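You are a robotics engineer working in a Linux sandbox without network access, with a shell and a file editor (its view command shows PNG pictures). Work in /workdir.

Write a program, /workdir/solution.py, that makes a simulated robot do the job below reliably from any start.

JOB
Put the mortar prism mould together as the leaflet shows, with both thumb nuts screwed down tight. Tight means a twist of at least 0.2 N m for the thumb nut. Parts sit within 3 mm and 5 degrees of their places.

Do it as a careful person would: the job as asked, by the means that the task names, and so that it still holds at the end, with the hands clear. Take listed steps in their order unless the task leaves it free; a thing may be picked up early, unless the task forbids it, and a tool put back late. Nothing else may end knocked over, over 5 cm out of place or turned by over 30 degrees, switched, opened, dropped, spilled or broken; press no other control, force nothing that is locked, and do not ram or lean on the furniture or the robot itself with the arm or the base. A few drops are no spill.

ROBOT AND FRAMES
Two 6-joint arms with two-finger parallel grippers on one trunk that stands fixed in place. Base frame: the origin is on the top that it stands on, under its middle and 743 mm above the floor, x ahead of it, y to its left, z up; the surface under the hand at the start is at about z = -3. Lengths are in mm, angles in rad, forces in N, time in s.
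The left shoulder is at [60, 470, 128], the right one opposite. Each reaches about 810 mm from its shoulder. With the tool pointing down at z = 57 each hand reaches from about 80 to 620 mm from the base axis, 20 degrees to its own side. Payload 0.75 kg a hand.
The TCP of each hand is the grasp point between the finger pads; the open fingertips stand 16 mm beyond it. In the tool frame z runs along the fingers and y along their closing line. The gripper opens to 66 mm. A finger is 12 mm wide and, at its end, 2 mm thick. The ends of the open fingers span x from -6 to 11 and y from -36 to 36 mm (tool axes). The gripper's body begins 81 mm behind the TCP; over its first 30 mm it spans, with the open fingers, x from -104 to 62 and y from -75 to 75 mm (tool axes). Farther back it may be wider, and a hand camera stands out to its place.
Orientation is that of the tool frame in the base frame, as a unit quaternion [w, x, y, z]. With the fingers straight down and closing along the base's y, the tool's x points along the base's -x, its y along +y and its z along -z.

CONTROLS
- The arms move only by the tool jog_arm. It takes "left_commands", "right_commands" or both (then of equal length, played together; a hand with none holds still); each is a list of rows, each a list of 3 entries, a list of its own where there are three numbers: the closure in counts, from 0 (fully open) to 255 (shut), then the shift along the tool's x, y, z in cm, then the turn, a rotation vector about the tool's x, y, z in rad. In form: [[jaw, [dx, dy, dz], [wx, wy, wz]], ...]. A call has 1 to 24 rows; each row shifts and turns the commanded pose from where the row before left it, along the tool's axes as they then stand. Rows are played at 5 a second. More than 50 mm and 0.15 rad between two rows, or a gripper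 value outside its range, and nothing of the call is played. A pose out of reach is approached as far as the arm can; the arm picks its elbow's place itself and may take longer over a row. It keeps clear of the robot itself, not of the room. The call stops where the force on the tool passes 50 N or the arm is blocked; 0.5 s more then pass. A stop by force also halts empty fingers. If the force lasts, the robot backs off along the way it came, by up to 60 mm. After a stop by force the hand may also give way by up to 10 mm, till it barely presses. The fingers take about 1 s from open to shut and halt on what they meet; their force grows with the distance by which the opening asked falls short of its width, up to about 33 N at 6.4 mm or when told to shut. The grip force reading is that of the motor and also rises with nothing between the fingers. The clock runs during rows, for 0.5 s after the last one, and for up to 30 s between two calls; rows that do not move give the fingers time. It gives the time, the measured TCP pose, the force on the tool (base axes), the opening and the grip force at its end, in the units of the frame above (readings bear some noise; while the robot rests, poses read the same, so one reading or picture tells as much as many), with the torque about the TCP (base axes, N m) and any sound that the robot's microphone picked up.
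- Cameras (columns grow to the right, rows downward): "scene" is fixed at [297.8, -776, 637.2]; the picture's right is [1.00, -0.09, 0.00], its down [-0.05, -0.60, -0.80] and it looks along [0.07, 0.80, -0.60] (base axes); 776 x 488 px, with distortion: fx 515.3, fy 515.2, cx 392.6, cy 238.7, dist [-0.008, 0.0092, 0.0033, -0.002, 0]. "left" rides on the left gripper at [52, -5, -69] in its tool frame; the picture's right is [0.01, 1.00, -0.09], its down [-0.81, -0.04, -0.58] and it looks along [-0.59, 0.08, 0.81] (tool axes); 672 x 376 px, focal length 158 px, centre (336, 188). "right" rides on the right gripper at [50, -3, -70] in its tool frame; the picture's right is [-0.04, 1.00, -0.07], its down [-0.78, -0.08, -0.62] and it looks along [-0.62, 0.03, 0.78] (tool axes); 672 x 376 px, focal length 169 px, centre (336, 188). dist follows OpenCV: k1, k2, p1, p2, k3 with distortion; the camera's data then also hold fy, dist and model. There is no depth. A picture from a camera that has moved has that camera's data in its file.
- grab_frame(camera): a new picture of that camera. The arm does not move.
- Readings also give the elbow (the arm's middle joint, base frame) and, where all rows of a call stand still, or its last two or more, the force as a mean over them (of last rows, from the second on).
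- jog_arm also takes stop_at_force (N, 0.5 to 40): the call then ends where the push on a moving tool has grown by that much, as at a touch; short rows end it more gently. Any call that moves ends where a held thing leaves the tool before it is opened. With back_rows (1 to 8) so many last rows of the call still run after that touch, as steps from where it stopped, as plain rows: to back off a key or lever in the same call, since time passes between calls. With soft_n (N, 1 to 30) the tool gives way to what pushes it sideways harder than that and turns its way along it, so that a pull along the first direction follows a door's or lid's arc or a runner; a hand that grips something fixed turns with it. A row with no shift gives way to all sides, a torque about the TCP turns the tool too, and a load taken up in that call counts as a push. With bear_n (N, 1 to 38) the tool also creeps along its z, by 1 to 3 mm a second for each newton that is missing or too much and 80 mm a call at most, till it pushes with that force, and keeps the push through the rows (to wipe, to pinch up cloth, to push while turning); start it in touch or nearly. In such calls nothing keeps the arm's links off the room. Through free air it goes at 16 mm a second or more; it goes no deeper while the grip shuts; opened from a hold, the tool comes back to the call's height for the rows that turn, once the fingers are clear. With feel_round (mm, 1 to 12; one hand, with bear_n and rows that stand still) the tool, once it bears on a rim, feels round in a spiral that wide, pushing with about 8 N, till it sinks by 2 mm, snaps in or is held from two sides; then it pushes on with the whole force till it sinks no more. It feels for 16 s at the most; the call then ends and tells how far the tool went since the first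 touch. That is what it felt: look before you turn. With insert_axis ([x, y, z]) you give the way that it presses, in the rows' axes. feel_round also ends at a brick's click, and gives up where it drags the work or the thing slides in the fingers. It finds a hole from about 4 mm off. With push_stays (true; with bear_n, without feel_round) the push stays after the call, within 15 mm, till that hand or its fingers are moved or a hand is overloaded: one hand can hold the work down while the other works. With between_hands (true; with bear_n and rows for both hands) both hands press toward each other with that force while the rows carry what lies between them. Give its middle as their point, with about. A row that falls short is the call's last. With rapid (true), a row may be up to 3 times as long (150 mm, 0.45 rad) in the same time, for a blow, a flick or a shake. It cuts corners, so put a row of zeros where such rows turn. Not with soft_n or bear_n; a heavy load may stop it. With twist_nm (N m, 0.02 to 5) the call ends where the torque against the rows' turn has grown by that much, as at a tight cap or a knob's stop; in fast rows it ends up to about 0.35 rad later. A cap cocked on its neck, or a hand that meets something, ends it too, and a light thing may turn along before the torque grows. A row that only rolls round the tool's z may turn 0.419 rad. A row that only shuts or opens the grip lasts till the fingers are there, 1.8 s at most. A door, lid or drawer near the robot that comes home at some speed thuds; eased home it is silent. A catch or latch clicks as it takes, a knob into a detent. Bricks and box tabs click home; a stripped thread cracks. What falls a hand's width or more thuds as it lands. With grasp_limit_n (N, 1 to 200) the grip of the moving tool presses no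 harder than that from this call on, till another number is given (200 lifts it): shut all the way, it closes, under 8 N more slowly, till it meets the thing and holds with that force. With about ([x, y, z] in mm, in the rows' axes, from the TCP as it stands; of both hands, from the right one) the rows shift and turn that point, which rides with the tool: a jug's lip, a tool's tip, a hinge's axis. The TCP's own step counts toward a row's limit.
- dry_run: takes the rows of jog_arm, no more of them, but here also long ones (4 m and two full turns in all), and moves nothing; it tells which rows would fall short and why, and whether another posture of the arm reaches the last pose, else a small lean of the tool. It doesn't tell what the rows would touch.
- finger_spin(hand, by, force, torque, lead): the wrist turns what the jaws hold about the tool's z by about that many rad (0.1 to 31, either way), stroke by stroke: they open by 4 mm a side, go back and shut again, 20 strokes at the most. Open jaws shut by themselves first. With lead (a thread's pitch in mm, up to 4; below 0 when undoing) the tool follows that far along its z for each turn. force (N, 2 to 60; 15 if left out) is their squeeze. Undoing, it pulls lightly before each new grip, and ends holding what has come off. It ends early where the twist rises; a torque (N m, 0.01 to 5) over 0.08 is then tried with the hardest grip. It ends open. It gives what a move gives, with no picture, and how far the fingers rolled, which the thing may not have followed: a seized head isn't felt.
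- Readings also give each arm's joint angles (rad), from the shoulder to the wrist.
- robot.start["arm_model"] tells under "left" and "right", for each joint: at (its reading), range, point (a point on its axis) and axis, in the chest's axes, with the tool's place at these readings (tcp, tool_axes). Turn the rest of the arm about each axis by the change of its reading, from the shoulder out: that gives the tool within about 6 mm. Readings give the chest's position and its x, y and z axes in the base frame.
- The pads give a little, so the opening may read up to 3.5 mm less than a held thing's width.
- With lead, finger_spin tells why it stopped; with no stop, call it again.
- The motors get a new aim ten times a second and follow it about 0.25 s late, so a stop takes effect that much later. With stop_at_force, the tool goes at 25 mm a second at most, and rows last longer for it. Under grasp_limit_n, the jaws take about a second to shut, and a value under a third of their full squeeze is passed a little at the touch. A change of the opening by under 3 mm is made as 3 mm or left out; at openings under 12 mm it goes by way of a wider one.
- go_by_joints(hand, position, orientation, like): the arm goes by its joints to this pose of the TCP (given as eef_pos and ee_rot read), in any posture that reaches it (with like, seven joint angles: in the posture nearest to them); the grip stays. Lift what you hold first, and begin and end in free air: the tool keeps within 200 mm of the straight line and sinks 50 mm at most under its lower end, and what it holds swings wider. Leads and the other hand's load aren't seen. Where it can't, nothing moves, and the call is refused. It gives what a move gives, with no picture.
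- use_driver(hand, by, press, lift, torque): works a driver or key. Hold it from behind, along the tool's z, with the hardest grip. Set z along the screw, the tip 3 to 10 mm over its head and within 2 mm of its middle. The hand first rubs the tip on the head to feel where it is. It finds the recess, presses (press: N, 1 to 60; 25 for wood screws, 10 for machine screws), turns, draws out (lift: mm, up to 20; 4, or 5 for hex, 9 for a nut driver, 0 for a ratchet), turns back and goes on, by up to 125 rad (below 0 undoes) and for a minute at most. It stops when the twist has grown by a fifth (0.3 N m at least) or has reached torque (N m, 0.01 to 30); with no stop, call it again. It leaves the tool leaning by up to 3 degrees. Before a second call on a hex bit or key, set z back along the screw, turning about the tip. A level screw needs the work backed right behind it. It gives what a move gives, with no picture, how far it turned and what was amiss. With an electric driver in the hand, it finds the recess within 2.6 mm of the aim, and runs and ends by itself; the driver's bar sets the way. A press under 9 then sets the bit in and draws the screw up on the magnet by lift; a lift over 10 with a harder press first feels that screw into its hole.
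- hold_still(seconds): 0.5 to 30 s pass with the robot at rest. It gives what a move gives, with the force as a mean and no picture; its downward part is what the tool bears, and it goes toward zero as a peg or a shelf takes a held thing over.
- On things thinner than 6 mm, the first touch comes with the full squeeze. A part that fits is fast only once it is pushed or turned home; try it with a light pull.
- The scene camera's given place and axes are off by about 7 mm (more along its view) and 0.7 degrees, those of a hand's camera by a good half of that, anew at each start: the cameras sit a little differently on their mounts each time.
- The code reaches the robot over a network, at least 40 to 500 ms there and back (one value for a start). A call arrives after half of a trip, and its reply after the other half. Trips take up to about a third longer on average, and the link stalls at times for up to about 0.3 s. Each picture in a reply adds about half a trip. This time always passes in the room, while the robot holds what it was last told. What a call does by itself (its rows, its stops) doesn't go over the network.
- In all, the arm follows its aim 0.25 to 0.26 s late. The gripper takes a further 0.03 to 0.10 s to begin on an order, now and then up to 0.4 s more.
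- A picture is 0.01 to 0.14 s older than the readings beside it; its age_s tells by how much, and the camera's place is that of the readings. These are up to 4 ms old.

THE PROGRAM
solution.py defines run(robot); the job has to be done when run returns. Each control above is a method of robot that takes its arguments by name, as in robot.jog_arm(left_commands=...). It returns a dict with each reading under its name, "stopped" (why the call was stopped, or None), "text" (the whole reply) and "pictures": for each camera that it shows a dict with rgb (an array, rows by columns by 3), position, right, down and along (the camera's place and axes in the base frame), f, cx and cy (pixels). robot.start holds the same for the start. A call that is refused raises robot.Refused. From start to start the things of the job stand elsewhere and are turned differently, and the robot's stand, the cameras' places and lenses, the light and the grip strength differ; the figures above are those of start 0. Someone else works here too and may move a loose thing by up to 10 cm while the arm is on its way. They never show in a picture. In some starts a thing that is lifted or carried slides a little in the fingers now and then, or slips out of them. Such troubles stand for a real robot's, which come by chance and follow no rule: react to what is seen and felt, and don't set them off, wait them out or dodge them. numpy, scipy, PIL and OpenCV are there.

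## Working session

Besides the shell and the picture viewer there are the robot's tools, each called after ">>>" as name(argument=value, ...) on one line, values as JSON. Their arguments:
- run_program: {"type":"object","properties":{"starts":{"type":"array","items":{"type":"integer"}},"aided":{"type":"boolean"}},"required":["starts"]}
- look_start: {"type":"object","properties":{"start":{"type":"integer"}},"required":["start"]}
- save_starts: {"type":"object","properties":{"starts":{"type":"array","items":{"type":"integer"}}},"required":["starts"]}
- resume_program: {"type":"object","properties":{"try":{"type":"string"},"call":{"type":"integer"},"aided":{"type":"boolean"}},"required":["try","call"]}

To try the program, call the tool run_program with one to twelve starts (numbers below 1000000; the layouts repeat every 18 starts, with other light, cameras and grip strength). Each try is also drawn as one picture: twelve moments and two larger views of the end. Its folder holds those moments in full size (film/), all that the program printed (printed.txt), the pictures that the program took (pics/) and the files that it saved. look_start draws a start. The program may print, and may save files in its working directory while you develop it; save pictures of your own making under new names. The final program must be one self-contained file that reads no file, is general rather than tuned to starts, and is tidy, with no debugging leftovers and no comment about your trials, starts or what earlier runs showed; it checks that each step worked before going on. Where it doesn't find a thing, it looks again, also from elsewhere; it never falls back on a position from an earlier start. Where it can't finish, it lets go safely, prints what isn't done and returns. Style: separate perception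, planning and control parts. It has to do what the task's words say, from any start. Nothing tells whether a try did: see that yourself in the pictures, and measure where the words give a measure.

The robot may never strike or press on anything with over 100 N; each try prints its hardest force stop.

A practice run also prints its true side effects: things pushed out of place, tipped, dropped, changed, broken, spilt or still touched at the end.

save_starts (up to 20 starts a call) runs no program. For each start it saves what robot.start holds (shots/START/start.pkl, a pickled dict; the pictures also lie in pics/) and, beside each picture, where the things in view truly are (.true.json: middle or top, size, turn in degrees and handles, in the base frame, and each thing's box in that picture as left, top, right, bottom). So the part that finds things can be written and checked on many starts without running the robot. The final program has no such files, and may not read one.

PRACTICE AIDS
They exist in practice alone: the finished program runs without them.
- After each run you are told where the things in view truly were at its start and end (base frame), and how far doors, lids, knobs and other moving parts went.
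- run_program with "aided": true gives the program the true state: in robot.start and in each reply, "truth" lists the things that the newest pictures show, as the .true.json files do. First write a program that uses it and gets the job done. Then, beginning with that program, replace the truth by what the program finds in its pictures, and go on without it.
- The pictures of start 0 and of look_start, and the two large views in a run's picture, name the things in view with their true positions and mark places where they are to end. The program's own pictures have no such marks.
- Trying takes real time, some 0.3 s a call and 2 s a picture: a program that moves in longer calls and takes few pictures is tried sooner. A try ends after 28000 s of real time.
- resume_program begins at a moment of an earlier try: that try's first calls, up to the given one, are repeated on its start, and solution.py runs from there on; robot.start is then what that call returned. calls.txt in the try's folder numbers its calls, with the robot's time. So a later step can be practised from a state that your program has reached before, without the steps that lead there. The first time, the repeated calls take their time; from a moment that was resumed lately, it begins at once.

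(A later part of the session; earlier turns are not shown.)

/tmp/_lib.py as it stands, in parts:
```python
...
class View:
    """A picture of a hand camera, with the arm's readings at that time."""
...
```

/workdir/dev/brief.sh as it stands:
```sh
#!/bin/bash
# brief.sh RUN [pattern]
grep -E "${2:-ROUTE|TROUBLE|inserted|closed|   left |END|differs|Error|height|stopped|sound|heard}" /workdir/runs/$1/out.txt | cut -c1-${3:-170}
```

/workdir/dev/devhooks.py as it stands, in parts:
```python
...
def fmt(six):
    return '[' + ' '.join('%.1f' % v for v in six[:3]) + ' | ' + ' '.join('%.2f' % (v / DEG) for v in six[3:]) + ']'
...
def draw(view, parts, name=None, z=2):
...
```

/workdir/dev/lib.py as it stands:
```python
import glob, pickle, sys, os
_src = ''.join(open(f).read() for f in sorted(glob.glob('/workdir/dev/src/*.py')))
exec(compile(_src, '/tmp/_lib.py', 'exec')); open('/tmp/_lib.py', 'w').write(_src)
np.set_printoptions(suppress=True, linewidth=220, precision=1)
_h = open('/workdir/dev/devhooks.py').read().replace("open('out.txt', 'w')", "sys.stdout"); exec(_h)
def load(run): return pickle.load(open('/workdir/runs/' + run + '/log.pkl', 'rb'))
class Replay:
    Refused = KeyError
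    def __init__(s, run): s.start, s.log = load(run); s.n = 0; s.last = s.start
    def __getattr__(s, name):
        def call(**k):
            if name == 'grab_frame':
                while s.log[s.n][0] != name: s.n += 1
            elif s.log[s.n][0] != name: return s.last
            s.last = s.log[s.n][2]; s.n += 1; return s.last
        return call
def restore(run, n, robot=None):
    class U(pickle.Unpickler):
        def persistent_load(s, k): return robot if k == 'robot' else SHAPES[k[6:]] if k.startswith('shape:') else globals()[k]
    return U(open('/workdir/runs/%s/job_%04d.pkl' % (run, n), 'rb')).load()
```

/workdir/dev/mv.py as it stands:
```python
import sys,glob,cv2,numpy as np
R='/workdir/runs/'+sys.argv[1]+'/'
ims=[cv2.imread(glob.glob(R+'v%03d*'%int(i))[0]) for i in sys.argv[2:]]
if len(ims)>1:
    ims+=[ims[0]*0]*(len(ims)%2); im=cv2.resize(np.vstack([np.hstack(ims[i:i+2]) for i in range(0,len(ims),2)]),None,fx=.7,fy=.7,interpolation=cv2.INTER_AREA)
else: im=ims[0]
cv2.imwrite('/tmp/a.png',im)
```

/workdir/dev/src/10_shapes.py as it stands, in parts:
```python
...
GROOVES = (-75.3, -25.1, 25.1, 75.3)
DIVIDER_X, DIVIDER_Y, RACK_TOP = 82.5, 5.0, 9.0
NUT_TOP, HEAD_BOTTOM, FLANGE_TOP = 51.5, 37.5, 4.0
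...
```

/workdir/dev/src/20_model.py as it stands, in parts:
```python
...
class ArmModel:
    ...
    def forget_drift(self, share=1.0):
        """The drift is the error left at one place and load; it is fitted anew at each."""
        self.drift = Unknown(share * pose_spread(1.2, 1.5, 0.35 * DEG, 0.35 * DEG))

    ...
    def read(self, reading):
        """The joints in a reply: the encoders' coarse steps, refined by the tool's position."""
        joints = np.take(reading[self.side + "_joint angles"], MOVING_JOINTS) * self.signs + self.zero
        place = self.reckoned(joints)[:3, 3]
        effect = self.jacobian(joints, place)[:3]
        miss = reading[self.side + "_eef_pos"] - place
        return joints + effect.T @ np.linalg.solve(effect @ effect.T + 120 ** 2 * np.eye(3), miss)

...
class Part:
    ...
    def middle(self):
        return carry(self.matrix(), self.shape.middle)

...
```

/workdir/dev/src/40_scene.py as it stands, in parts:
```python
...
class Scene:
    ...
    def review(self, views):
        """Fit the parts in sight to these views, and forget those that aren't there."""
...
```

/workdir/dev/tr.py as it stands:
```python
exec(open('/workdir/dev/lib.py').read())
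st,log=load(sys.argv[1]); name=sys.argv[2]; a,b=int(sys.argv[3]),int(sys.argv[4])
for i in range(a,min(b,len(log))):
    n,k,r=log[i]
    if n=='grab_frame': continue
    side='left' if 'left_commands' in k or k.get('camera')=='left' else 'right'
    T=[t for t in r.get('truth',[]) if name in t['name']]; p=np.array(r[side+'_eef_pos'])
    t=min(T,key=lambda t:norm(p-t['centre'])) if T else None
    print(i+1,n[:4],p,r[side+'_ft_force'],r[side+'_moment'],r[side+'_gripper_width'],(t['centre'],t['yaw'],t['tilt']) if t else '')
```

>>> run_program(starts=[2,7,3,9], aided=true)

```text
start 2: the program ran to its end; ended at 2938 s after 2629 calls; force stops 2, the hardest at 51 N; side effects: none; picture: runs/022_start2/film.png
truly, at the start (base frame, mm): mould base middle [275.0, 34.0, 10.0], turned 8.0 degrees; end plate middle [334.0, -202.0, 14.0], turned -111.0 degrees; end plate middle [263.0, -392.0, 14.0], turned -159.0 degrees; mould divider middle [279.0, 339.0, 23.0], turned 2.0 degrees; mould divider middle [281.0, 293.0, 23.0], turned 2.0 degrees; mould divider middle [283.0, 248.0, 23.0], turned 2.0 degrees; mould divider middle [284.0, 203.0, 23.0], turned 2.0 degrees; thumb nut middle [478.0, 46.0, 7.0], turned 170.0 degrees; thumb nut middle [488.0, 188.0, 7.0], turned -116.0 degrees; leaflet middle [649.0, 74.0, 129.0], turned -88.0 degrees
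truly, at the end (base frame, mm): mould base middle [275.0, 34.0, 10.0], turned 8.0 degrees; end plate middle [375.0, 48.0, 28.0], turned 8.0 degrees; end plate middle [174.0, 20.0, 28.0], turned -172.0 degrees; mould divider middle [271.0, 58.0, 28.0], turned -172.0 degrees; mould divider middle [264.0, 108.0, 28.0], turned 8.0 degrees; mould divider middle [278.0, 10.0, 28.0], turned -172.0 degrees; mould divider middle [285.0, -39.0, 28.0], turned -172.0 degrees; thumb nut middle [383.0, 49.0, 39.0], turned 173.0 degrees; thumb nut middle [166.0, 19.0, 39.0], turned 27.0 degrees
Trouble: the divider didn't stay where it was put.
Trouble: the divider doesn't go into its place.
Trouble: the left arm was stopped in row 1 (left hand): the force on the tool passed its limit at 51 N (the readings are from after the stop); the commanded pose is now the measured one.
Trouble: the divider doesn't go into its place.
Trouble: the left arm was stopped in row 5 (left hand): the force on the tool passed its limit at 50 N (the readings are from after the stop); the commanded pose is now the measured one.
Trouble: the divider doesn't go into its place.
Trouble: the divider didn't stay where it was put.
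Trouble: the divider didn't stay where it was put.
Trouble: the divider didn't stay where it was put.
END False ['divider', 'divider', 'divider']

start 7: the program ran to its end; ended at 2392 s after 2109 calls; force stops 0; side effects: none; picture: runs/022_start7/film.png
truly, at the start (base frame, mm): mould base middle [344.0, -39.0, 14.0], turned -38.0 degrees; end plate middle [366.0, -302.0, 17.0], turned -105.0 degrees; end plate middle [205.0, -437.0, 17.0], turned 178.0 degrees; mould divider middle [229.0, 271.0, 26.0], turned 5.0 degrees; mould divider middle [228.0, 228.0, 26.0], turned 5.0 degrees; mould divider middle [232.0, 184.0, 26.0], turned 5.0 degrees; mould divider middle [236.0, 140.0, 26.0], turned 5.0 degrees; thumb nut middle [384.0, 297.0, 16.0], turned -21.0 degrees; thumb nut middle [251.0, 340.0, 11.0], turned 34.0 degrees; leaflet middle [643.0, -139.0, 127.0], turned -87.0 degrees
truly, at the end (base frame, mm): mould base middle [344.0, -39.0, 14.0], turned -38.0 degrees; end plate middle [421.0, -99.0, 31.0], turned -38.0 degrees; end plate middle [267.0, 21.0, 31.0], turned 142.0 degrees; mould divider middle [300.0, -96.0, 31.0], turned -38.0 degrees; mould divider middle [329.0, -56.0, 50.0], turned 141.0 degrees; mould divider middle [107.0, 124.0, 17.0], turned 124.0 degrees; mould divider middle [355.0, -15.0, 50.0], turned 142.0 degrees; thumb nut middle [427.0, -104.0, 42.0], turned 53.0 degrees; thumb nut middle [261.0, 27.0, 42.0], turned -136.0 degrees
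Trouble: the divider doesn't go into its place.
Trouble: the divider didn't stay where it was put.
Trouble: the divider didn't stay where it was put.
Trouble: the divider doesn't go into its place.
Trouble: the divider didn't stay where it was put.
Trouble: the divider didn't stay where it was put.
Trouble: the divider doesn't go into its place.
Trouble: no hand can bring a divider to its place.
Trouble: the base isn't where it was.
END False ['divider', 'divider', 'divider']

start 3: the program ran to its end; ended at 1829 s after 1552 calls; force stops 0; side effects: none; picture: runs/022_start3/film.png
truly, at the start (base frame, mm): mould base middle [370.0, 0.0, 17.0], turned 169.0 degrees; end plate middle [352.0, -238.0, 21.0], turned -96.0 degrees; end plate middle [347.0, -408.0, 21.0], turned 132.0 degrees; mould divider middle [313.0, 348.0, 30.0], turned 3.0 degrees; mould divider middle [315.0, 300.0, 30.0], turned 3.0 degrees; mould divider middle [318.0, 252.0, 30.0], turned 3.0 degrees; mould divider middle [320.0, 203.0, 30.0], turned 3.0 degrees; thumb nut middle [502.0, 275.0, 18.0], turned -27.0 degrees; thumb nut middle [539.0, 382.0, 13.0], turned -109.0 degrees; leaflet middle [689.0, 110.0, 129.0], turned -82.0 degrees
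truly, at the end (base frame, mm): mould base middle [370.0, 0.0, 17.0], turned 169.0 degrees; end plate middle [476.0, -20.0, 36.0], turned -12.0 degrees; end plate middle [264.0, 21.0, 36.0], turned 169.0 degrees; mould divider middle [385.0, 78.0, 36.0], turned 169.0 degrees; mould divider middle [374.0, 26.0, 36.0], turned 169.0 degrees; mould divider middle [318.0, 252.0, 30.0], turned 3.0 degrees; mould divider middle [320.0, 203.0, 30.0], turned 3.0 degrees; thumb nut middle [484.0, -22.0, 52.0], turned -63.0 degrees
Trouble: the thumb nut didn't stay where it was put.
Trouble: the thumb nut doesn't get tight.
Trouble: the thumb nut doesn't get tight.
Trouble: the thumb nut doesn't get tight.
Trouble: the divider didn't stay where it was put.
Trouble: the divider didn't stay where it was put.
Trouble: the divider didn't stay where it was put.
Trouble: the divider didn't stay where it was put.
Trouble: the divider didn't stay where it was put.
END False ['divider', 'divider', 'divider', 'divider']

start 9: the program ran to its end; ended at 1088 s after 642 calls; force stops 0; side effects: none; picture: runs/022_start9/film.png
truly, at the start (base frame, mm): mould base middle [314.0, -98.0, 11.0], turned 85.0 degrees; end plate middle [261.0, -304.0, 16.0], turned 97.0 degrees; end plate middle [268.0, -402.0, 16.0], turned -86.0 degrees; mould divider middle [224.0, 273.0, 25.0], turned 2.0 degrees; mould divider middle [232.0, 225.0, 25.0], turned 2.0 degrees; mould divider middle [228.0, 174.0, 25.0], turned 2.0 degrees; mould divider middle [230.0, 125.0, 25.0], turned 2.0 degrees; thumb nut middle [401.0, 84.0, 8.0], turned 8.0 degrees; thumb nut middle [180.0, 304.0, 12.0], turned 65.0 degrees; leaflet middle [630.0, 33.0, 124.0], turned -87.0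 degrees
truly, at the end (base frame, mm): mould base middle [314.0, -98.0, 11.0], turned 85.0 degrees; end plate middle [323.0, 12.0, 31.0], turned 84.0 degrees; end plate middle [303.0, -208.0, 31.0], turned -95.0 degrees; mould divider middle [225.0, 269.0, 26.0], turned 2.0 degrees; mould divider middle [232.0, 225.0, 25.0], turned 2.0 degrees; mould divider middle [228.0, 174.0, 25.0], turned 2.0 degrees; mould divider middle [230.0, 125.0, 25.0], turned 2.0 degrees; thumb nut middle [324.0, 21.0, 43.0], turned -105.0 degrees; thumb nut middle [127.0, -91.0, 8.0], turned -104.0 degrees
Trouble: the right arm was stopped in row 6 (right hand): the held thing left the tool; the commanded pose is now the measured one.
Trouble: the fingers don't get down to the thumb nut.
Trouble: the thumb nut isn't where it was.
Trouble: no hand can bring a thumb nut to its place.
Trouble: no hand can bring a thumb nut to its place.
Trouble: no hand can bring a thumb nut to its place.
Trouble: no hand can bring a thumb nut to its place.
Trouble: no hand can bring a thumb nut to its place.
Trouble: no hand can bring a thumb nut to its place.
END False ['thumb nut', 'divider', 'divider', 'divider', 'divider']
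```

```bash
cd /workdir/dev; ./brief.sh 022_start2 "ROUTE|DELIVER|TROUBLE|inserted|   left |END|differs|Error| tip |sound|heard|review divider" 130 | sed -n '22,110p'
```

```text
DELIVER thumb nut 400 [('left', 110, array([468., 115.,   2.])), ('left', -60, array([165., 155.,  -8.])), ('left', 0, array([381.
   inserted -11.9
   left 0.79 [-4.5 5.0 2.6 | 1.90 -1.05 2.22] ([476.0, 145.0, 7.0], 164.0, 86)
ROUTE thumb nut 426 [473.63 142.64   6.57] [('left', -52, array([165., 155.,  -8.])), ('left', 0, array([381.,  46.,  11.]))]
DELIVER thumb nut 447 [('left', -52, array([165., 155.,  -8.])), ('left', 0, array([381.,  46.,  11.]))]
   inserted -2.3
   left 0.70 [-1.5 -2.0 -0.1 | 0.01 -0.01 0.00] ([172.0, 152.0, 20.0], 136.0, 0)
ROUTE thumb nut 471 [163.56 152.67  17.12] [('left', 0, array([381.,  46.,  11.]))]
DELIVER thumb nut 491 [('left', 0, array([381.,  46.,  11.]))]
   inserted 6.4
   left 0.83 [0.9 -0.2 -0.2 | -0.75 -1.22 -0.01] ([383.0, 49.0, 39.0], 172.0, 0)
ROUTE divider 692 [277.77 337.78  20.51] [('left', (0, 10), array([261., 105.,   6.]))]
DELIVER divider 711 [('left', (0, 10), array([261., 105.,   6.]))]
  [068] tip [0.0 -0.0 0.0 | -0.00 -0.04 0.08]
  [069] tip [0.0 0.1 0.0 | 0.01 0.03 0.18]
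   inserted -1.1
   left 0.64 [-0.3 0.1 -4.0 | 0.04 0.49 0.41] ([264.0, 108.0, 28.0], 8.0, 0)
TROUBLE 744 the divider didn't stay where it was put
     review divider None [280.91 246.91  20.16] 0.87 [0.0 0.2 0.1 | -0.10 -0.06 0.25]
     review divider None [279.34 292.32  19.93] 0.88 [0.1 -0.1 -0.2 | -0.07 0.01 0.13]
     review divider None [262.09 106.36  22.23] 0.73 [0.5 0.1 0.7 | 0.00 0.01 -0.20]
     review divider None [282.29 201.63  19.95] 0.81 [-0.2 0.6 -0.1 | -0.11 -0.00 0.01]
ROUTE divider 759 [279.34 292.32  19.93] [('left', (0, 10), array([269.,  58.,   6.]))]
DELIVER divider 778 [('left', (0, 10), array([269.,  58.,   6.]))]
  [082] tip [0.0 -0.1 -0.0 | -0.01 3.65 -0.10]
   not inserted 34.2
  [085] tip [0.0 0.0 0.0 | 0.01 -4.04 -0.19]
   not inserted 35.3
  [088] tip [0.0 -0.1 -0.0 | -0.00 5.68 0.01]
   not inserted 32.6
  [091] tip [-0.0 -0.0 0.0 | -0.00 -0.01 -0.01]
  [092] tip [-0.0 -0.0 -0.0 | -0.00 -1.24 0.04]
   inserted 1.7
   left 0.76 [-0.4 -0.1 -4.0 | -0.06 0.31 0.10] ([271.0, 59.0, 28.0], -172.0, 0)
ROUTE divider 893 [280.91 246.91  20.16] [('left', (0, 10), array([276.,   8.,   6.]))]
DELIVER divider 914 [('left', (0, 10), array([276.,   8.,   6.]))]
  [101] tip [0.0 -0.0 -0.0 | -0.01 0.14 0.02]
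  [102] tip [0.0 -0.0 -0.0 | -0.01 0.00 -0.00]
   inserted -0.6
   left 0.66 [0.3 0.3 -4.1 | -0.10 0.18 0.16] ([278.0, 9.0, 28.0], -172.0, 0)
ROUTE divider 948 [282.29 201.63  19.95] [('left', (0, 20), array([282., -41.,   6.]))]
DELIVER divider 968 [('left', (0, 20), array([282., -41.,   6.]))]
  [111] tip [0.0 0.0 0.0 | 0.01 0.08 -0.37]
  [112] tip [-0.0 0.2 0.0 | 0.02 -3.94 0.07]
   not inserted 29.6
  [115] tip [0.0 -0.0 -0.0 | 0.00 0.07 0.11]
  [116] tip [0.0 -0.0 -0.0 | -0.01 0.37 -0.03]
  [117] tip [-0.0 0.3 -0.0 | 0.02 1.42 0.04]
   not inserted 13.6
  [120] tip [-0.0 0.0 -0.0 | -0.00 1.22 0.02]
  [121] tip [-0.0 -0.0 -0.0 | -0.00 -0.11 0.04]
  [122] tip [0.0 0.0 0.0 | 0.00 7.14 -0.24]
   not inserted 12.4
  [125] tip [0.0 0.0 0.0 | 0.00 -0.12 0.07]
  [126] tip [0.0 -0.0 0.0 | 0.00 0.03 0.02]
  [127] tip [-0.0 0.1 -0.0 | 0.01 5.84 -0.93]
   not inserted 11.4
  [130] tip [-0.0 0.1 -0.0 | -0.00 -3.03 0.39]
   not inserted 33.8
  [133] tip [0.0 0.0 -0.0 | -0.00 0.02 0.01]
  [134] tip [-0.0 -0.0 -0.0 | -0.01 0.01 -0.04]
  [135] tip [0.0 0.3 -0.0 | 0.01 5.38 0.02]
   not inserted 10.0
TROUBLE 1215 the divider doesn't go into its place
   truth differs 87 mould divider [288.0, -33.0, 101.0] -173.0 16
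     review divider 2 [275.6    6.1   22.04] 0.81 [-0.1 1.6 -3.4 | 4.08 1.02 -0.09]
     review divider 1 [269.03  55.07  23.56] 0.90 [-0.1 1.8 -1.9 | 6.01 0.14 0.14]
     review divider 0 [262.17 105.51  23.84] 0.91 [0.2 -0.2 -1.6 | 5.10 0.22 0.30]
DELIVER divider 1229 [('left', (0, 20), array([ 166., -114.,   -8.])), ('right', (0, 10), array([282., -42.,   6.]))]
TROUBLE 1234 the left arm was stopped in row 1 (left hand): the force on the tool passed its limit at 51 N (the readings are from 
   truth differs 152 mould divider [157.0, -89.0, 17.0] 155.0 7
DELIVER divider 1253 [('left', (0, 20), array([ 166., -114.,   -8.])), ('right', (0, 10), array([283., -42.,   6.]))]
   inserted -4.8
   left 0.63 [-0.8 -0.4 -0.1 | 0.00 -0.00 0.25] ([168.0, -111.0, 14.0], 156.0, 0)
ROUTE divider 1284 [ 165.51 -114.51   11.4 ] [('right', (0, 10), array([283., -42.,   6.]))]
DELIVER divider 1310 [('right', (0, 10), array([283., -42.,   6.]))]
  [153] tip [0.0 0.0 -0.0 | 0.00 0.07 -0.08]
  [154] tip [0.0 0.0 -0.0 | 0.00 0.04 -0.02]
   inserted 0.7
   left 0.61 [0.2 -0.7 -4.2 | -0.91 0.00 -0.03] ([284.0, -40.0, 28.0], -172.0, 0)
ROUTE divider 1345 [275.74   5.62  22.02] [('left', (0, 10), array([276.,   7.,   6.]))]
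DELIVER divider 1368 [('left', (0, 10), array([276.,   7.,   6.]))]
  [163] tip [0.0 -0.1 -0.0 | -0.01 -0.13 0.16]
  [164] tip [0.0 -0.0 -0.0 | -0.01 0.02 0.10]
   inserted 1.2
   left 0.68 [-0.0 0.1 -3.9 | -0.14 0.16 0.12] ([277.0, 10.0, 28.0], -172.0, 0)
     review divider 2 [275.3    9.87  22.61] 0.94 [0.5 -2.4 -2.8 | -7.92 0.17 0.18]
     review divider 1 [271.47  56.44  14.87] 0.87 [-2.4 0.7 -10.6 | 2.62 0.57 -0.13]
     review divider 0 [263.67 102.42  25.82] 0.90 [-0.9 3.6 0.3 | 7.18 0.21 -0.08]
```

```bash
cd /workdir/dev; grep -n -E "review|around" ../runs/022_start2/out.txt | sed -n '14,42p' | cut -c1-140; python3 mv.py 022_start2 166 167 168 169
```

```text
782:     review divider None [279.34 292.32  19.93] 0.88 [0.1 -0.1 -0.2 | -0.07 0.01 0.13]
783:     review divider None [262.09 106.36  22.23] 0.73 [0.5 0.1 0.7 | 0.00 0.01 -0.20]
784:     review divider None [282.29 201.63  19.95] 0.81 [-0.2 0.6 -0.1 | -0.11 -0.00 0.01]
785:     review thumb nut 1 [380.67  47.33  36.92] 0.89 [0.0 0.5 0.2 | -0.24 1.40 -0.00]
786:     review thumb nut 0 [163.63  17.51  35.69] 0.88 [-0.8 1.5 -1.1 | -0.78 0.17 0.00]
787:  [071] around
788:  [072] around
789:  [073] around
790:  [074] around
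1474:     review base None [272.49  31.96   5.73] 0.81 [-0.1 -0.1 -0.0 | -0.02 -0.00 -0.05]
1475:     review end plate 1 [361.35  44.07  25.7 ] 0.86 [0.6 -0.3 0.2 | -0.15 0.75 0.21]
1476:     review end plate 0 [183.37  19.92  24.94] 0.89 [-0.4 -0.0 -0.4 | 0.07 -0.63 -0.50]
1477:     review divider 2 [275.6    6.1   22.04] 0.81 [-0.1 1.6 -3.4 | 4.08 1.02 -0.09]
1478:     review divider 1 [269.03  55.07  23.56] 0.90 [-0.1 1.8 -1.9 | 6.01 0.14 0.14]
1479:     review divider 0 [262.17 105.51  23.84] 0.91 [0.2 -0.2 -1.6 | 5.10 0.22 0.30]
1480:  [136] around
1481:  [137] around
1482:  [138] around
1483:  [139] around
1517:     review base None [272.83  32.     5.72] 0.80 [0.3 0.0 -0.0 | -0.00 0.01 0.09]
1518:     review end plate 0 [182.96  19.77  25.15] 0.94 [0.2 0.0 -0.2 | -0.34 -0.38 -0.12]
1519:     review thumb nut 0 [163.45  17.5   36.03] 0.89 [0.7 -1.3 0.4 | -0.05 -0.02 0.00]
1520:  [140] around
1521:  [141] around
1522:  [142] around
1523:  [143] around
1859:     review base None [272.74  32.06   5.72] 0.85 [0.1 -0.7 0.0 | 0.01 0.00 0.14]
1860:     review end plate 1 [361.7   44.01  25.46] 0.90 [0.5 -0.0 -0.1 | 0.07 0.61 -0.04]
1861:     review end plate 0 [183.45  19.49  24.84] 0.92 [-0.2 0.2 -0.5 | -0.06 -0.67 -0.21]
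```

View /tmp/a.png

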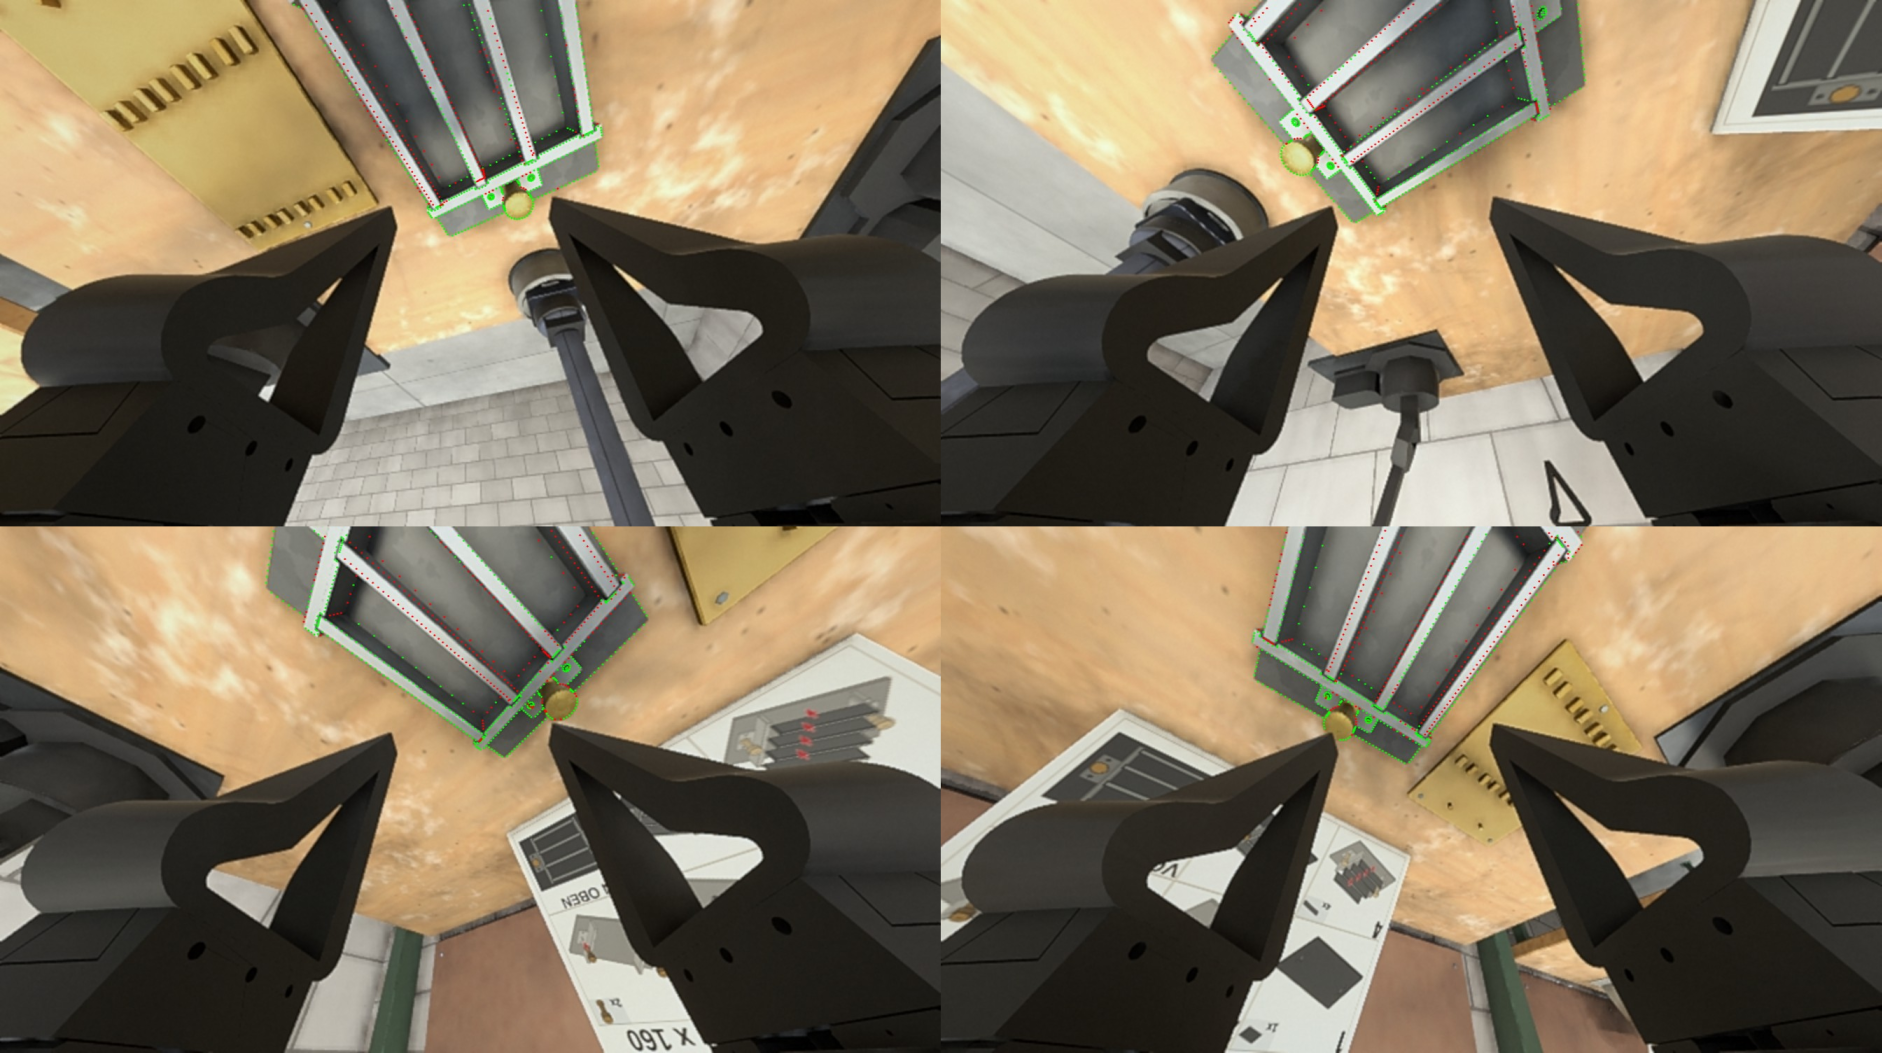

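```bash
cd /workdir/dev; cat >> lib.py <<'EOF'
def views_in(job, log, a, b):
    out = []
    for i in range(a, min(b, len(log))):
        n, k, r = log[i]
        if n == 'grab_frame' and k['camera'] != 'scene':
            side = k['camera']; m = job.arms[side].model; m.forget_drift(0.5)
            op = next(log[j][2][side + '_gripper_width'] for j in range(i, -1, -1) if side + '_gripper_width' in log[j][2])
            v = View(m, r['pictures'][side], op); v.n = i + 1; out.append(v)
    return out
def sheet(views, parts, crop=None, z=2):
    ims = [draw(v, parts, z=z) for v in views]
    if crop: ims = [im[crop[1] * z:crop[3] * z, crop[0] * z:crop[2] * z] for im in ims]
    ims += [ims[0] * 0] * (len(ims) % 2 * (len(ims) > 1))
    im = np.vstack([np.hstack(ims[i:i + 2]) for i in range(0, len(ims), 2)])
    f = min(1, 1800 / im.shape[1]); cv2.imwrite('/tmp/a.png', cv2.resize(im, None, fx=f, fy=f, interpolation=cv2.INTER_AREA))
EOF
sed -i 's/^DIVIDER_X, DIVIDER_Y, RACK_TOP = 82.5, 5.0, 9.0/DIVIDER_X, DIVIDER_Y, RACK_TOP = 82.5, 4.8, 9.0/' src/10_shapes.py
ls ../runs/022_start2/*.pkl | tr '\n' ' ' | sed 's/..\/runs\/022_start2\///g'; cat > t1.py <<'EOF'
exec(open('lib.py').read())
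st,log=load('022_start2')
job=restore('022_start2',1403); sc=job.scene
views=views_in(job,log,1403,1420)[:4]; print([v.n for v in views], sc.size)
for p in sc.parts: print(p.name,p.seat,p.middle(),p.error.spread)
sc.register=lambda p:0
sc.review(views)
for v in views: print(fmt(v.drift.value))
sheet(views,sc.parts,(170,0,500,200),4)
EOF
python3 t1.py
```

```text
job_0000.pkl job_0045.pkl job_0064.pkl job_0098.pkl job_0117.pkl job_0147.pkl job_0175.pkl job_0199.pkl job_0220.pkl job_0376.pkl job_0400.pkl job_0426.pkl job_0447.pkl job_0471.pkl job_0491.pkl job_0692.pkl job_0711.pkl job_0759.pkl job_0778.pkl job_0893.pkl job_0914.pkl job_0948.pkl job_0968.pkl job_1229.pkl job_1253.pkl job_1284.pkl job_1310.pkl job_1345.pkl job_1368.pkl job_1401.pkl job_1409.pkl job_1437.pkl job_1588.pkl job_1617.pkl job_1741.pkl job_1762.pkl job_1960.pkl job_1987.pkl job_2027.pkl job_2232.pkl job_2262.pkl job_2286.pkl job_2332.pkl job_2356.pkl job_2440.pkl job_2463.pkl job_2517.pkl job_2541.pkl log.pkl Traceback (most recent call last):
  File "/workdir/dev/t1.py", line 3, in <module>
    job=restore('022_start2',1403); sc=job.scene
  File "<string>", line 20, in restore
FileNotFoundError: [Errno 2] No such file or directory: '/workdir/runs/022_start2/job_1403.pkl'
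```

```bash
cd /workdir/dev; sed -i 's/1403/1401/g' t1.py; python3 t1.py
```

```text
[1403, 1405, 1407, 1409] 0.9851147516201852
base None [272.61  32.71   5.7 ] [1.6  1.6  0.1  0.   0.   0.02]
end plate 1 [362.12  44.48  25.52] [0.3  0.3  0.1  0.   0.   0.01]
end plate 0 [183.11  20.58  25.29] [0.3  0.3  0.1  0.   0.   0.01]
divider 2 [275.89   8.19  25.4 ] [1.5  0.4  0.1  0.02 0.   0.01]
divider 1 [268.87  57.47  25.42] [1.5  0.4  0.1  0.02 0.   0.01]
divider 0 [262.31 106.5   25.44] [1.5  0.4  0.1  0.02 0.   0.01]
divider 3 [282.24 -40.9   25.38] [1.5  0.4  0.1  0.02 0.   0.01]
thumb nut 1 [381.1   46.94  36.86] [0.3  0.3  3.   0.02 0.02 0.02]
thumb nut 0 [163.21  18.36  36.05] [0.3  0.3  3.   0.02 0.02 0.02]
     review base None [272.74  31.96   5.73] 0.82 [0.1 -0.8 0.0 | 0.01 0.00 0.11]
     review end plate 1 [361.7   43.92  25.31] 0.91 [0.5 -0.1 -0.2 | 0.07 0.65 -0.00]
     review end plate 0 [183.59  19.49  24.88] 0.93 [-0.3 0.2 -0.4 | -0.12 -0.67 -0.18]
     review divider 2 [275.5    8.67  22.47] 0.94 [0.4 -1.3 -2.9 | -4.50 0.03 0.14]
     review divider 1 [269.12  56.12  28.41] 0.82 [-0.1 0.6 3.0 | 0.37 -0.28 0.09]
     review divider 0 [262.86 102.13  27.83] 0.93 [-0.1 3.6 2.3 | 6.10 0.07 -0.01]
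     review divider 3 [283.32 -40.26  25.84] 0.92 [-1.0 -1.3 0.5 | -1.53 0.58 0.38]
     review thumb nut 1 [380.42  47.1   36.73] 0.80 [0.7 -0.8 -0.2 | 0.76 -0.09 -0.01]
     review thumb nut 0 [164.33  17.33  36.14] 0.84 [-0.9 0.2 0.1 | 0.37 -1.74 0.02]
[-0.8 -0.3 0.4 | -0.00 -0.02 0.01]
[-0.9 -0.2 0.1 | 0.04 -0.03 0.04]
[-0.9 -0.2 0.4 | -0.06 -0.04 -0.09]
[-1.1 0.4 0.5 | 0.16 0.08 0.02]
```

View /tmp/a.png

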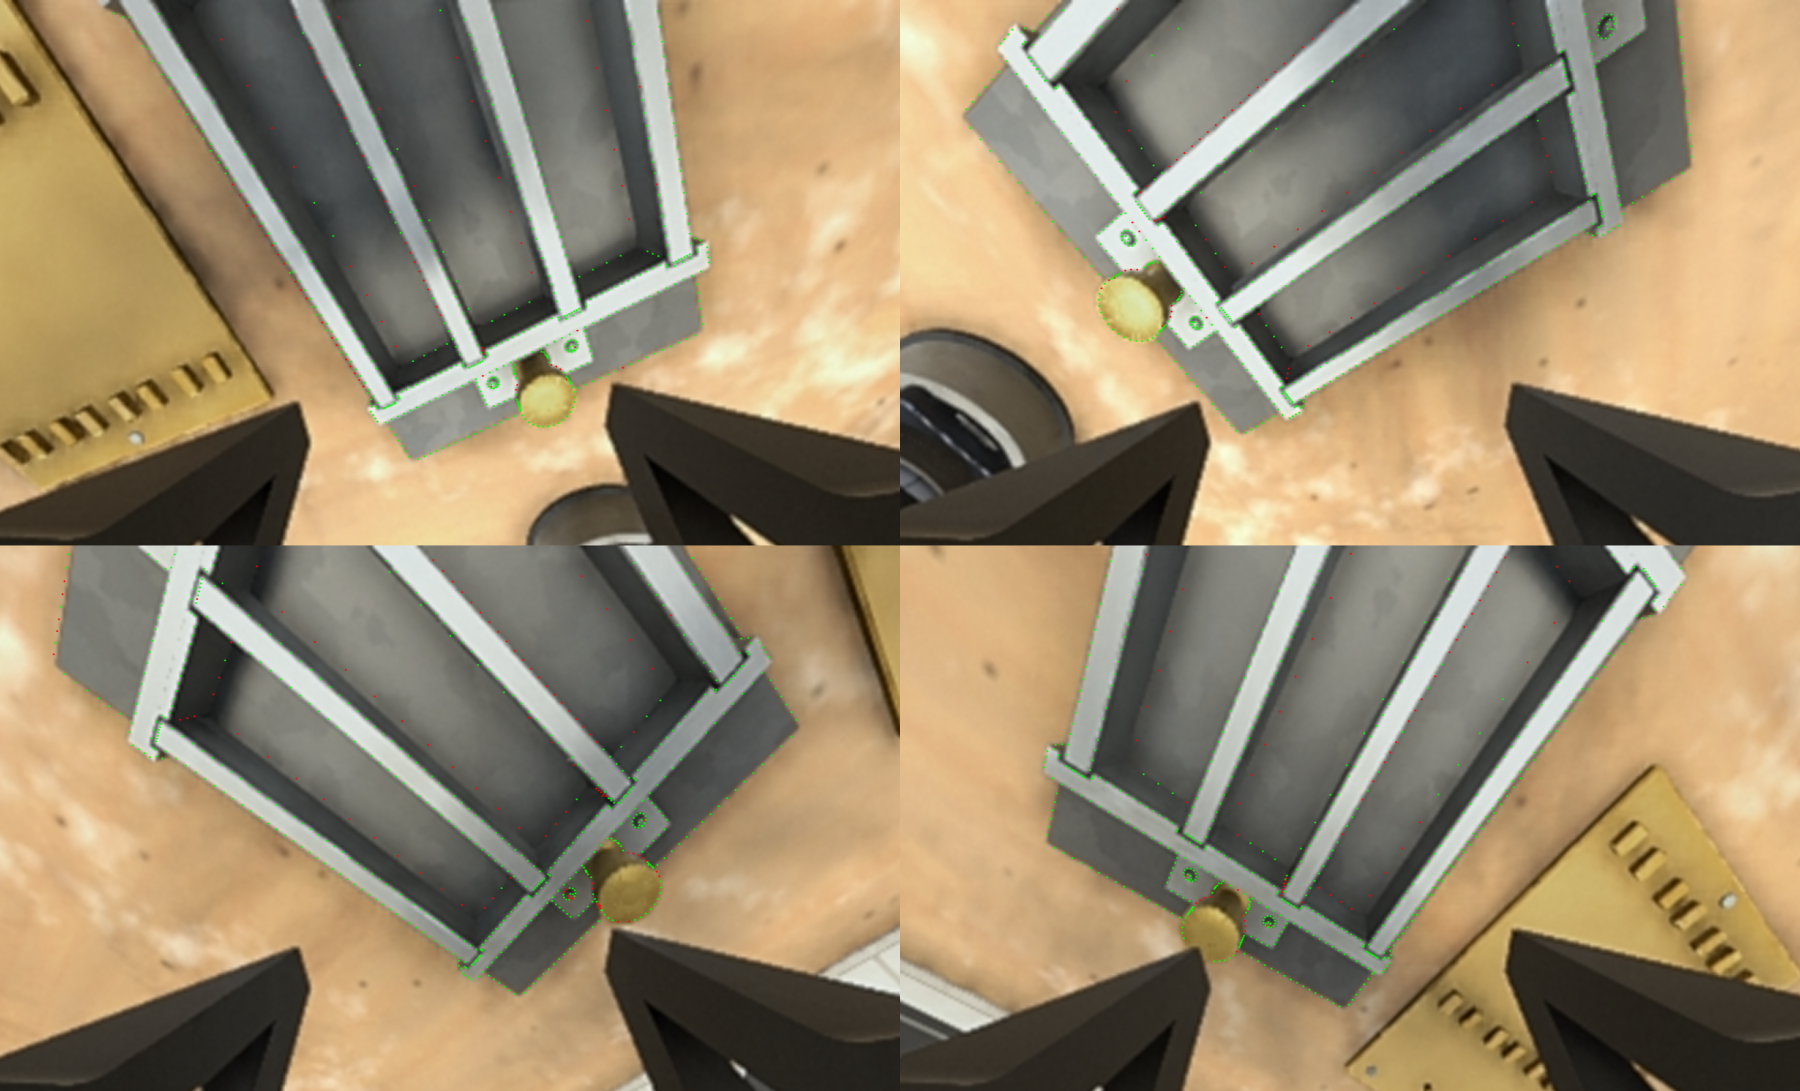

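```bash
cd /workdir/dev; n=$(grep -n "\[114\]" ../runs/022_start2/out.txt | cut -d: -f1); sed -n "$n,+70p" ../runs/022_start2/out.txt | grep -v "ins h" | cut -c1-150 | head -36; python3 tr.py 022_start2 divider 1000 1030 | cut -c1-130
```

```text
  [114] bearings 0.69 [0.0 0.1 -0.0 | 0.00 -0.00 -0.04] [0.1 0.1 -0.5 | 0.00 -0.18 -0.00]
       nudge [-2.5 -1.6 -0.0 | -0.35 -0.34 0.30] rise -0.0 stir 0.0 z 82.5 press -7.1 [0.3 0.1 0.8] [ -8. -59.  25.   2. -25.   5.]
       nudge [-2.0 0.2 -0.0 | 0.25 -0.44 -0.03] rise -0.0 stir 0.0 z 81.0 press -6.8 [0.7 0.1 0.9] [ -6. -59.  21.  -3. -22.  18.]
       nudge [1.3 0.9 -0.0 | 0.35 -0.47 -0.23] rise -0.0 stir 0.0 z 80.9 press -9.2 [0.7 0.1 0.9] [ -6. -59.  21.   4. -24.  22.]
       nudge [1.6 0.6 -0.0 | 0.24 -0.50 -0.24] rise -0.0 stir 0.0 z 81.6 press -8.3 [0.7 0.1 0.9] [ -5. -56.  17.   5. -19.  25.]
       nudge [0.6 0.7 -0.0 | 0.33 -0.14 -0.06] rise -2.0 stir 0.0 z 81.6 press -8.8 [0.7 0.1 0.4] [ -5. -53.  21.   8. -26.  24.]
       nudge [0.7 0.2 -0.0 | 0.23 -0.16 -0.10] rise -2.0 stir 0.0 z 82.2 press -8.6 [0.7 0.  0.2] [ -6. -50.  27.   6. -25.  21.]
       nudge [-0.6 0.0 -0.0 | 0.09 0.11 0.14] rise -2.0 stir 0.0 z 80.0 press -6.8 [0.7 0.  0.7] [ -5. -46.  23.   2. -22.  19.]
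       nudge [-0.3 -1.5 -0.0 | -0.25 0.13 0.24] rise -0.0 stir 0.0 z 80.0 press -11.5 [0.7 0.1 0.4] [ -5. -44.  20.   2. -31.  13.]
       nudge [0.4 -2.3 -0.0 | -0.45 -0.03 0.10] rise -0.0 stir 0.0 z 80.0 press -10.3 [0.7 0.  0.2] [ -5. -42.  16.   2. -33.  12.]
       nudge [0.2 -1.9 -0.0 | -0.27 0.00 -0.08] rise -0.0 stir 0.0 z 83.2 press -8.7 [0.7 0.1 0.7] [ -5. -40.  23.   2. -34.  10.]
       nudge [-0.6 1.4 -0.0 | 0.45 0.17 -0.01] rise -0.0 stir 0.0 z 83.2 press -6.2 [0.7 0.1 0.7] [ -5. -40.  23.   0. -28.  14.]
       nudge [-0.4 0.8 -0.0 | 0.31 0.15 -0.07] rise -2.0 stir 0.0 z 82.8 press -6.6 [0.7 0.  0.3] [ -5. -37.  27.   3. -29.  15.]
       nudge [0.1 1.1 -0.0 | 0.41 -0.05 -0.11] rise -2.0 stir 0.0 z 81.5 press -4.2 [0.7 0.  0.7] [ -5. -34.  28.   4. -25.  18.]
       nudge [0.5 0.3 -0.0 | 0.27 -0.10 -0.04] rise -2.0 stir 0.0 z 80.9 press -6.1 [0.7 0.  0.5] [ -6. -30.  30.   6. -32.  15.]
       nudge [0.5 -0.7 -0.0 | 0.00 -0.15 -0.01] rise -2.0 stir 0.0 z 79.9 press -3.4 [0.7 0.  0.8] [ -5. -26.  30.   6. -28.  12.]
       nudge [0.3 -0.1 -0.0 | 0.12 -0.04 0.20] rise -2.0 stir 0.0 z 77.1 press -4.0 [0.7 0.3 0.9] [ -5. -22.  26.   6. -24.  11.]
       nudge [-0.0 -0.2 -0.0 | 0.09 0.03 0.21] rise -2.0 stir 0.0 z 74.5 press -2.4 [0.7 0.7 0.7] [ -5. -23.  27.   4. -25.  11.]
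  [115] tip [0.0 -0.0 -0.0 | 0.00 0.07 0.11]
       nudge [0.0 0.0 -0.0 | -0.01 0.16 0.14] rise -3.5 stir 0.0 z 70.2 press -3.6 [0.7 0.9 0.5] [ -6. -25.  31.   5. -26.   7.]
       nudge [-0.1 0.0 -0.0 | -0.17 0.11 0.15] rise -3.5 stir 0.0 z 66.5 press -0.1 [0.7 0.4 0.8] [ -4. -22.  25.   2. -19.  10.]
  [116] tip [0.0 -0.0 -0.0 | -0.01 0.37 -0.03]
       nudge [0.0 -0.0 -0.0 | -0.00 0.00 0.00] rise -3.5 stir 0.0 z 65.8 press 0.5 [0.7 0.1 0.6] [ -3. -17.  29.   2. -24.   9.]
       nudge [0.0 0.0 -0.0 | 0.00 0.00 0.00] rise -3.5 stir 0.0 z 61.9 press 0.4 [0.7 0.6 0.6] [ -2. -16.  31.  -0. -23.   8.]
       nudge [0.0 0.0 -0.0 | -0.00 0.00 0.00] rise -3.5 stir 0.0 z 59.2 press 1.2 [0.7 0.4 0.9] [ -2. -13.  30.  -1. -20.  10.]
       nudge [0.0 0.0 -0.0 | -0.00 0.00 0.00] rise -3.5 stir 0.0 z 55.4 press 0.6 [0.7 0.7 0.8] [ -2. -13.  32.  -7. -19.  12.]
       nudge [-0.0 0.0 -0.0 | -0.00 0.00 0.00] rise -3.5 stir 0.0 z 54.2 press 4.6 [0.7 0.6 0.4] [ -2. -10.  37.  -4. -28.   8.]
       nudge [-0.0 -0.0 -0.0 | -0.00 0.00 0.00] rise -1.0 stir 1.1 z 54.2 press 5.0 [0.7 0.3 0.5] [ -1.  -9.  39.  -9. -25.  12.]
       nudge [-0.0 -0.0 -0.0 | -0.00 0.00 0.00] rise -1.0 stir 1.4 z 54.1 press 7.4 [0.7 0.2 0.4] [  0.  -7.  40. -10. -27.  13.]
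       nudge [-0.0 -0.0 -0.0 | -0.00 0.00 0.00] rise -1.0 stir 1.6 z 54.0 press 5.5 [0.7 0.5 0.2] [  2.  -7.  45. -14. -29.  13.]
       nudge [-0.0 -0.0 -0.0 | -0.00 0.00 0.00] rise -1.0 stir 1.9 z 53.9 press 6.9 [0.7 0.2 0.7] [  2.  -4.  44. -14. -25.   8.]
       nudge [-0.0 -0.0 -0.0 | -0.00 0.00 0.00] rise -1.0 stir 2.1 z 53.7 press 9.2 [0.7 0.1 0.9] [  3.  -0.  41. -16. -23.  11.]
       nudge [-0.0 -0.0 -0.0 | -0.00 0.00 0.00] rise -1.0 stir 2.4 z 53.8 press 10.4 [0.7 0.  0.4] [  3.   2.  43. -15. -25.  10.]
       nudge [-0.0 -0.0 -0.0 | -0.00 0.00 0.00] rise -0.0 stir 2.6 z 53.5 press 13.0 [0.7 0.  0.4] [  4.   3.  39. -19. -22.  11.]
       nudge [-0.0 -0.0 -0.0 | -0.00 0.00 0.00] rise -0.0 stir 2.9 z 53.4 press 10.3 [0.7 0.  0.4] [  4.   2.  40. -18. -24.  11.]
       nudge [-0.0 -0.0 -0.0 | -0.00 0.00 0.00] rise -0.0 stir 3.1 z 53.0 press 9.5 [0.7 0.  0.4] [  3.   2.  40. -16. -20.   8.]
1001 jog_ [283.5 -46.6  91.2] [3.7, -10.6, -8.5] [0.14, 0.14, -0.04] 9.5 ([288.0, -38.0, 77.0], -173.0, 4)
1003 jog_ [283.1 -48.1  90.8] [4.9, -17.3, -7.2] [0.19, -0.09, -0.07] 9.5 ([287.0, -40.0, 76.0], -172.0, 4)
1004 jog_ [279.8 -48.8  89.3] [5.4, -23.5, -6.9] [0.17, -0.01, -0.05] 9.5 ([284.0, -40.0, 75.0], -172.0, 4)
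1005 jog_ [279.5 -48.5  89.2] [4.6, -16.3, -9.3] [-0.19, 0.04, 0.02] 9.5 ([283.0, -40.0, 75.0], -172.0, 4)
1006 jog_ [280.3 -48.6  90. ] [4.6, -18.3, -8.4] [-0.1, 0.05, 0.03] 9.5 ([285.0, -40.0, 76.0], -172.0, 4)
1007 jog_ [280.2 -48.2  90. ] [3.0, -10.6, -8.9] [0.01, 0.07, 0.09] 9.5 ([284.0, -40.0, 76.0], -172.0, 4)
1008 jog_ [281.3 -48.1  90.6] [3.4, -9.1, -8.7] [-0.11, 0.1, 0.04] 9.5 ([286.0, -40.0, 76.0], -173.0, 4)
1009 jog_ [281.  -46.9  88.4] [5.4, -17.7, -6.9] [0.08, 0.0, 0.06] 9.5 ([285.0, -38.0, 74.0], -173.0, 4)
1010 jog_ [280.5 -46.1  88.4] [-3.1, 11.1, -11.6] [-0.03, -0.13, -0.11] 9.5 ([285.0, -37.0, 74.0], -172.0, 4)
1011 jog_ [280.6 -46.4  88.4] [-2.2, 9.5, -10.4] [0.18, -0.08, -0.07] 9.5 ([285.0, -38.0, 74.0], -172.0, 4)
1012 jog_ [281.2 -49.2  91.6] [-2.1, 10.0, -8.8] [0.14, -0.09, 0.03] 9.5 ([286.0, -41.0, 77.0], -172.0, 4)
1013 jog_ [281.1 -48.7  91.6] [0.5, 3.3, -6.3] [-0.07, 0.01, -0.14] 9.5 ([286.0, -40.0, 77.0], -172.0, 4)
1014 jog_ [280.7 -48.9  91.2] [-0.2, 1.4, -6.7] [-0.07, -0.16, 0.02] 9.5 ([285.0, -40.0, 77.0], -172.0, 4)
1015 jog_ [280.4 -48.3  89.8] [2.0, -8.8, -4.3] [0.05, -0.02, 0.13] 9.5 ([285.0, -40.0, 75.0], -172.0, 4)
1016 jog_ [280.4 -47.4  89.3] [-1.6, 8.2, -6.2] [-0.18, 0.08, 0.04] 9.5 ([285.0, -39.0, 75.0], -172.0, 4)
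1017 jog_ [280.5 -48.   88.2] [1.0, -1.8, -3.5] [0.06, 0.13, 0.04] 9.5 ([285.0, -39.0, 74.0], -173.0, 4)
1018 jog_ [280.8 -48.   85.5] [-0.4, 3.2, -4.1] [-0.03, 0.12, -0.13] 9.5 ([285.0, -39.0, 71.0], -173.0, 4)
1019 jog_ [281.1 -48.2  82.9] [0.4, -1.2, -2.5] [0.13, 0.12, -0.1] 9.5 ([286.0, -40.0, 68.0], -172.0, 4)
1021 jog_ [281.3 -48.4  78.6] [-1.0, 3.9, -3.8] [0.0, -0.12, -0.12] 9.5 ([286.0, -40.0, 64.0], -172.0, 4)
1022 jog_ [280.7 -48.1  74.9] [1.3, -9.1, -0.3] [0.17, -0.15, 0.12] 9.7 ([285.0, -39.0, 60.0], -172.0, 5)
1024 jog_ [280.5 -48.6  74.2] [-0.1, -3.1, 0.3] [0.2, -0.09, 0.03] 9.5 ([285.0, -40.0, 60.0], -172.0, 6)
1025 jog_ [279.9 -48.7  70.3] [-0.4, 3.1, 0.2] [0.06, -0.16, 0.02] 9.7 ([285.0, -40.0, 55.0], -173.0, 9)
1026 jog_ [280.2 -48.6  67.6] [0.6, -3.2, 0.9] [0.14, -0.17, 0.02] 9.7 ([285.0, -40.0, 53.0], -173.0, 10)
1027 jog_ [281.4 -48.7  63.8] [-0.6, 3.8, 0.3] [-0.1, -0.18, 0.03] 9.7 ([286.0, -40.0, 48.0], -173.0, 14)
1028 jog_ [281.2 -48.5  62.6] [0.2, -2.4, 4.3] [0.15, -0.06, -0.13] 9.5 ([286.0, -39.0, 47.0], -173.0, 14)
1029 jog_ [281.2 -48.5  62.6] [-1.4, 5.6, 4.7] [0.11, -0.03, 0.11] 9.5 ([286.0, -39.0, 47.0], -172.0, 14)
1030 jog_ [281.1 -48.3  62.5] [-0.1, -3.1, 7.1] [0.12, -0.08, 0.03] 9.5 ([286.0, -39.0, 47.0], -172.0, 14)
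```

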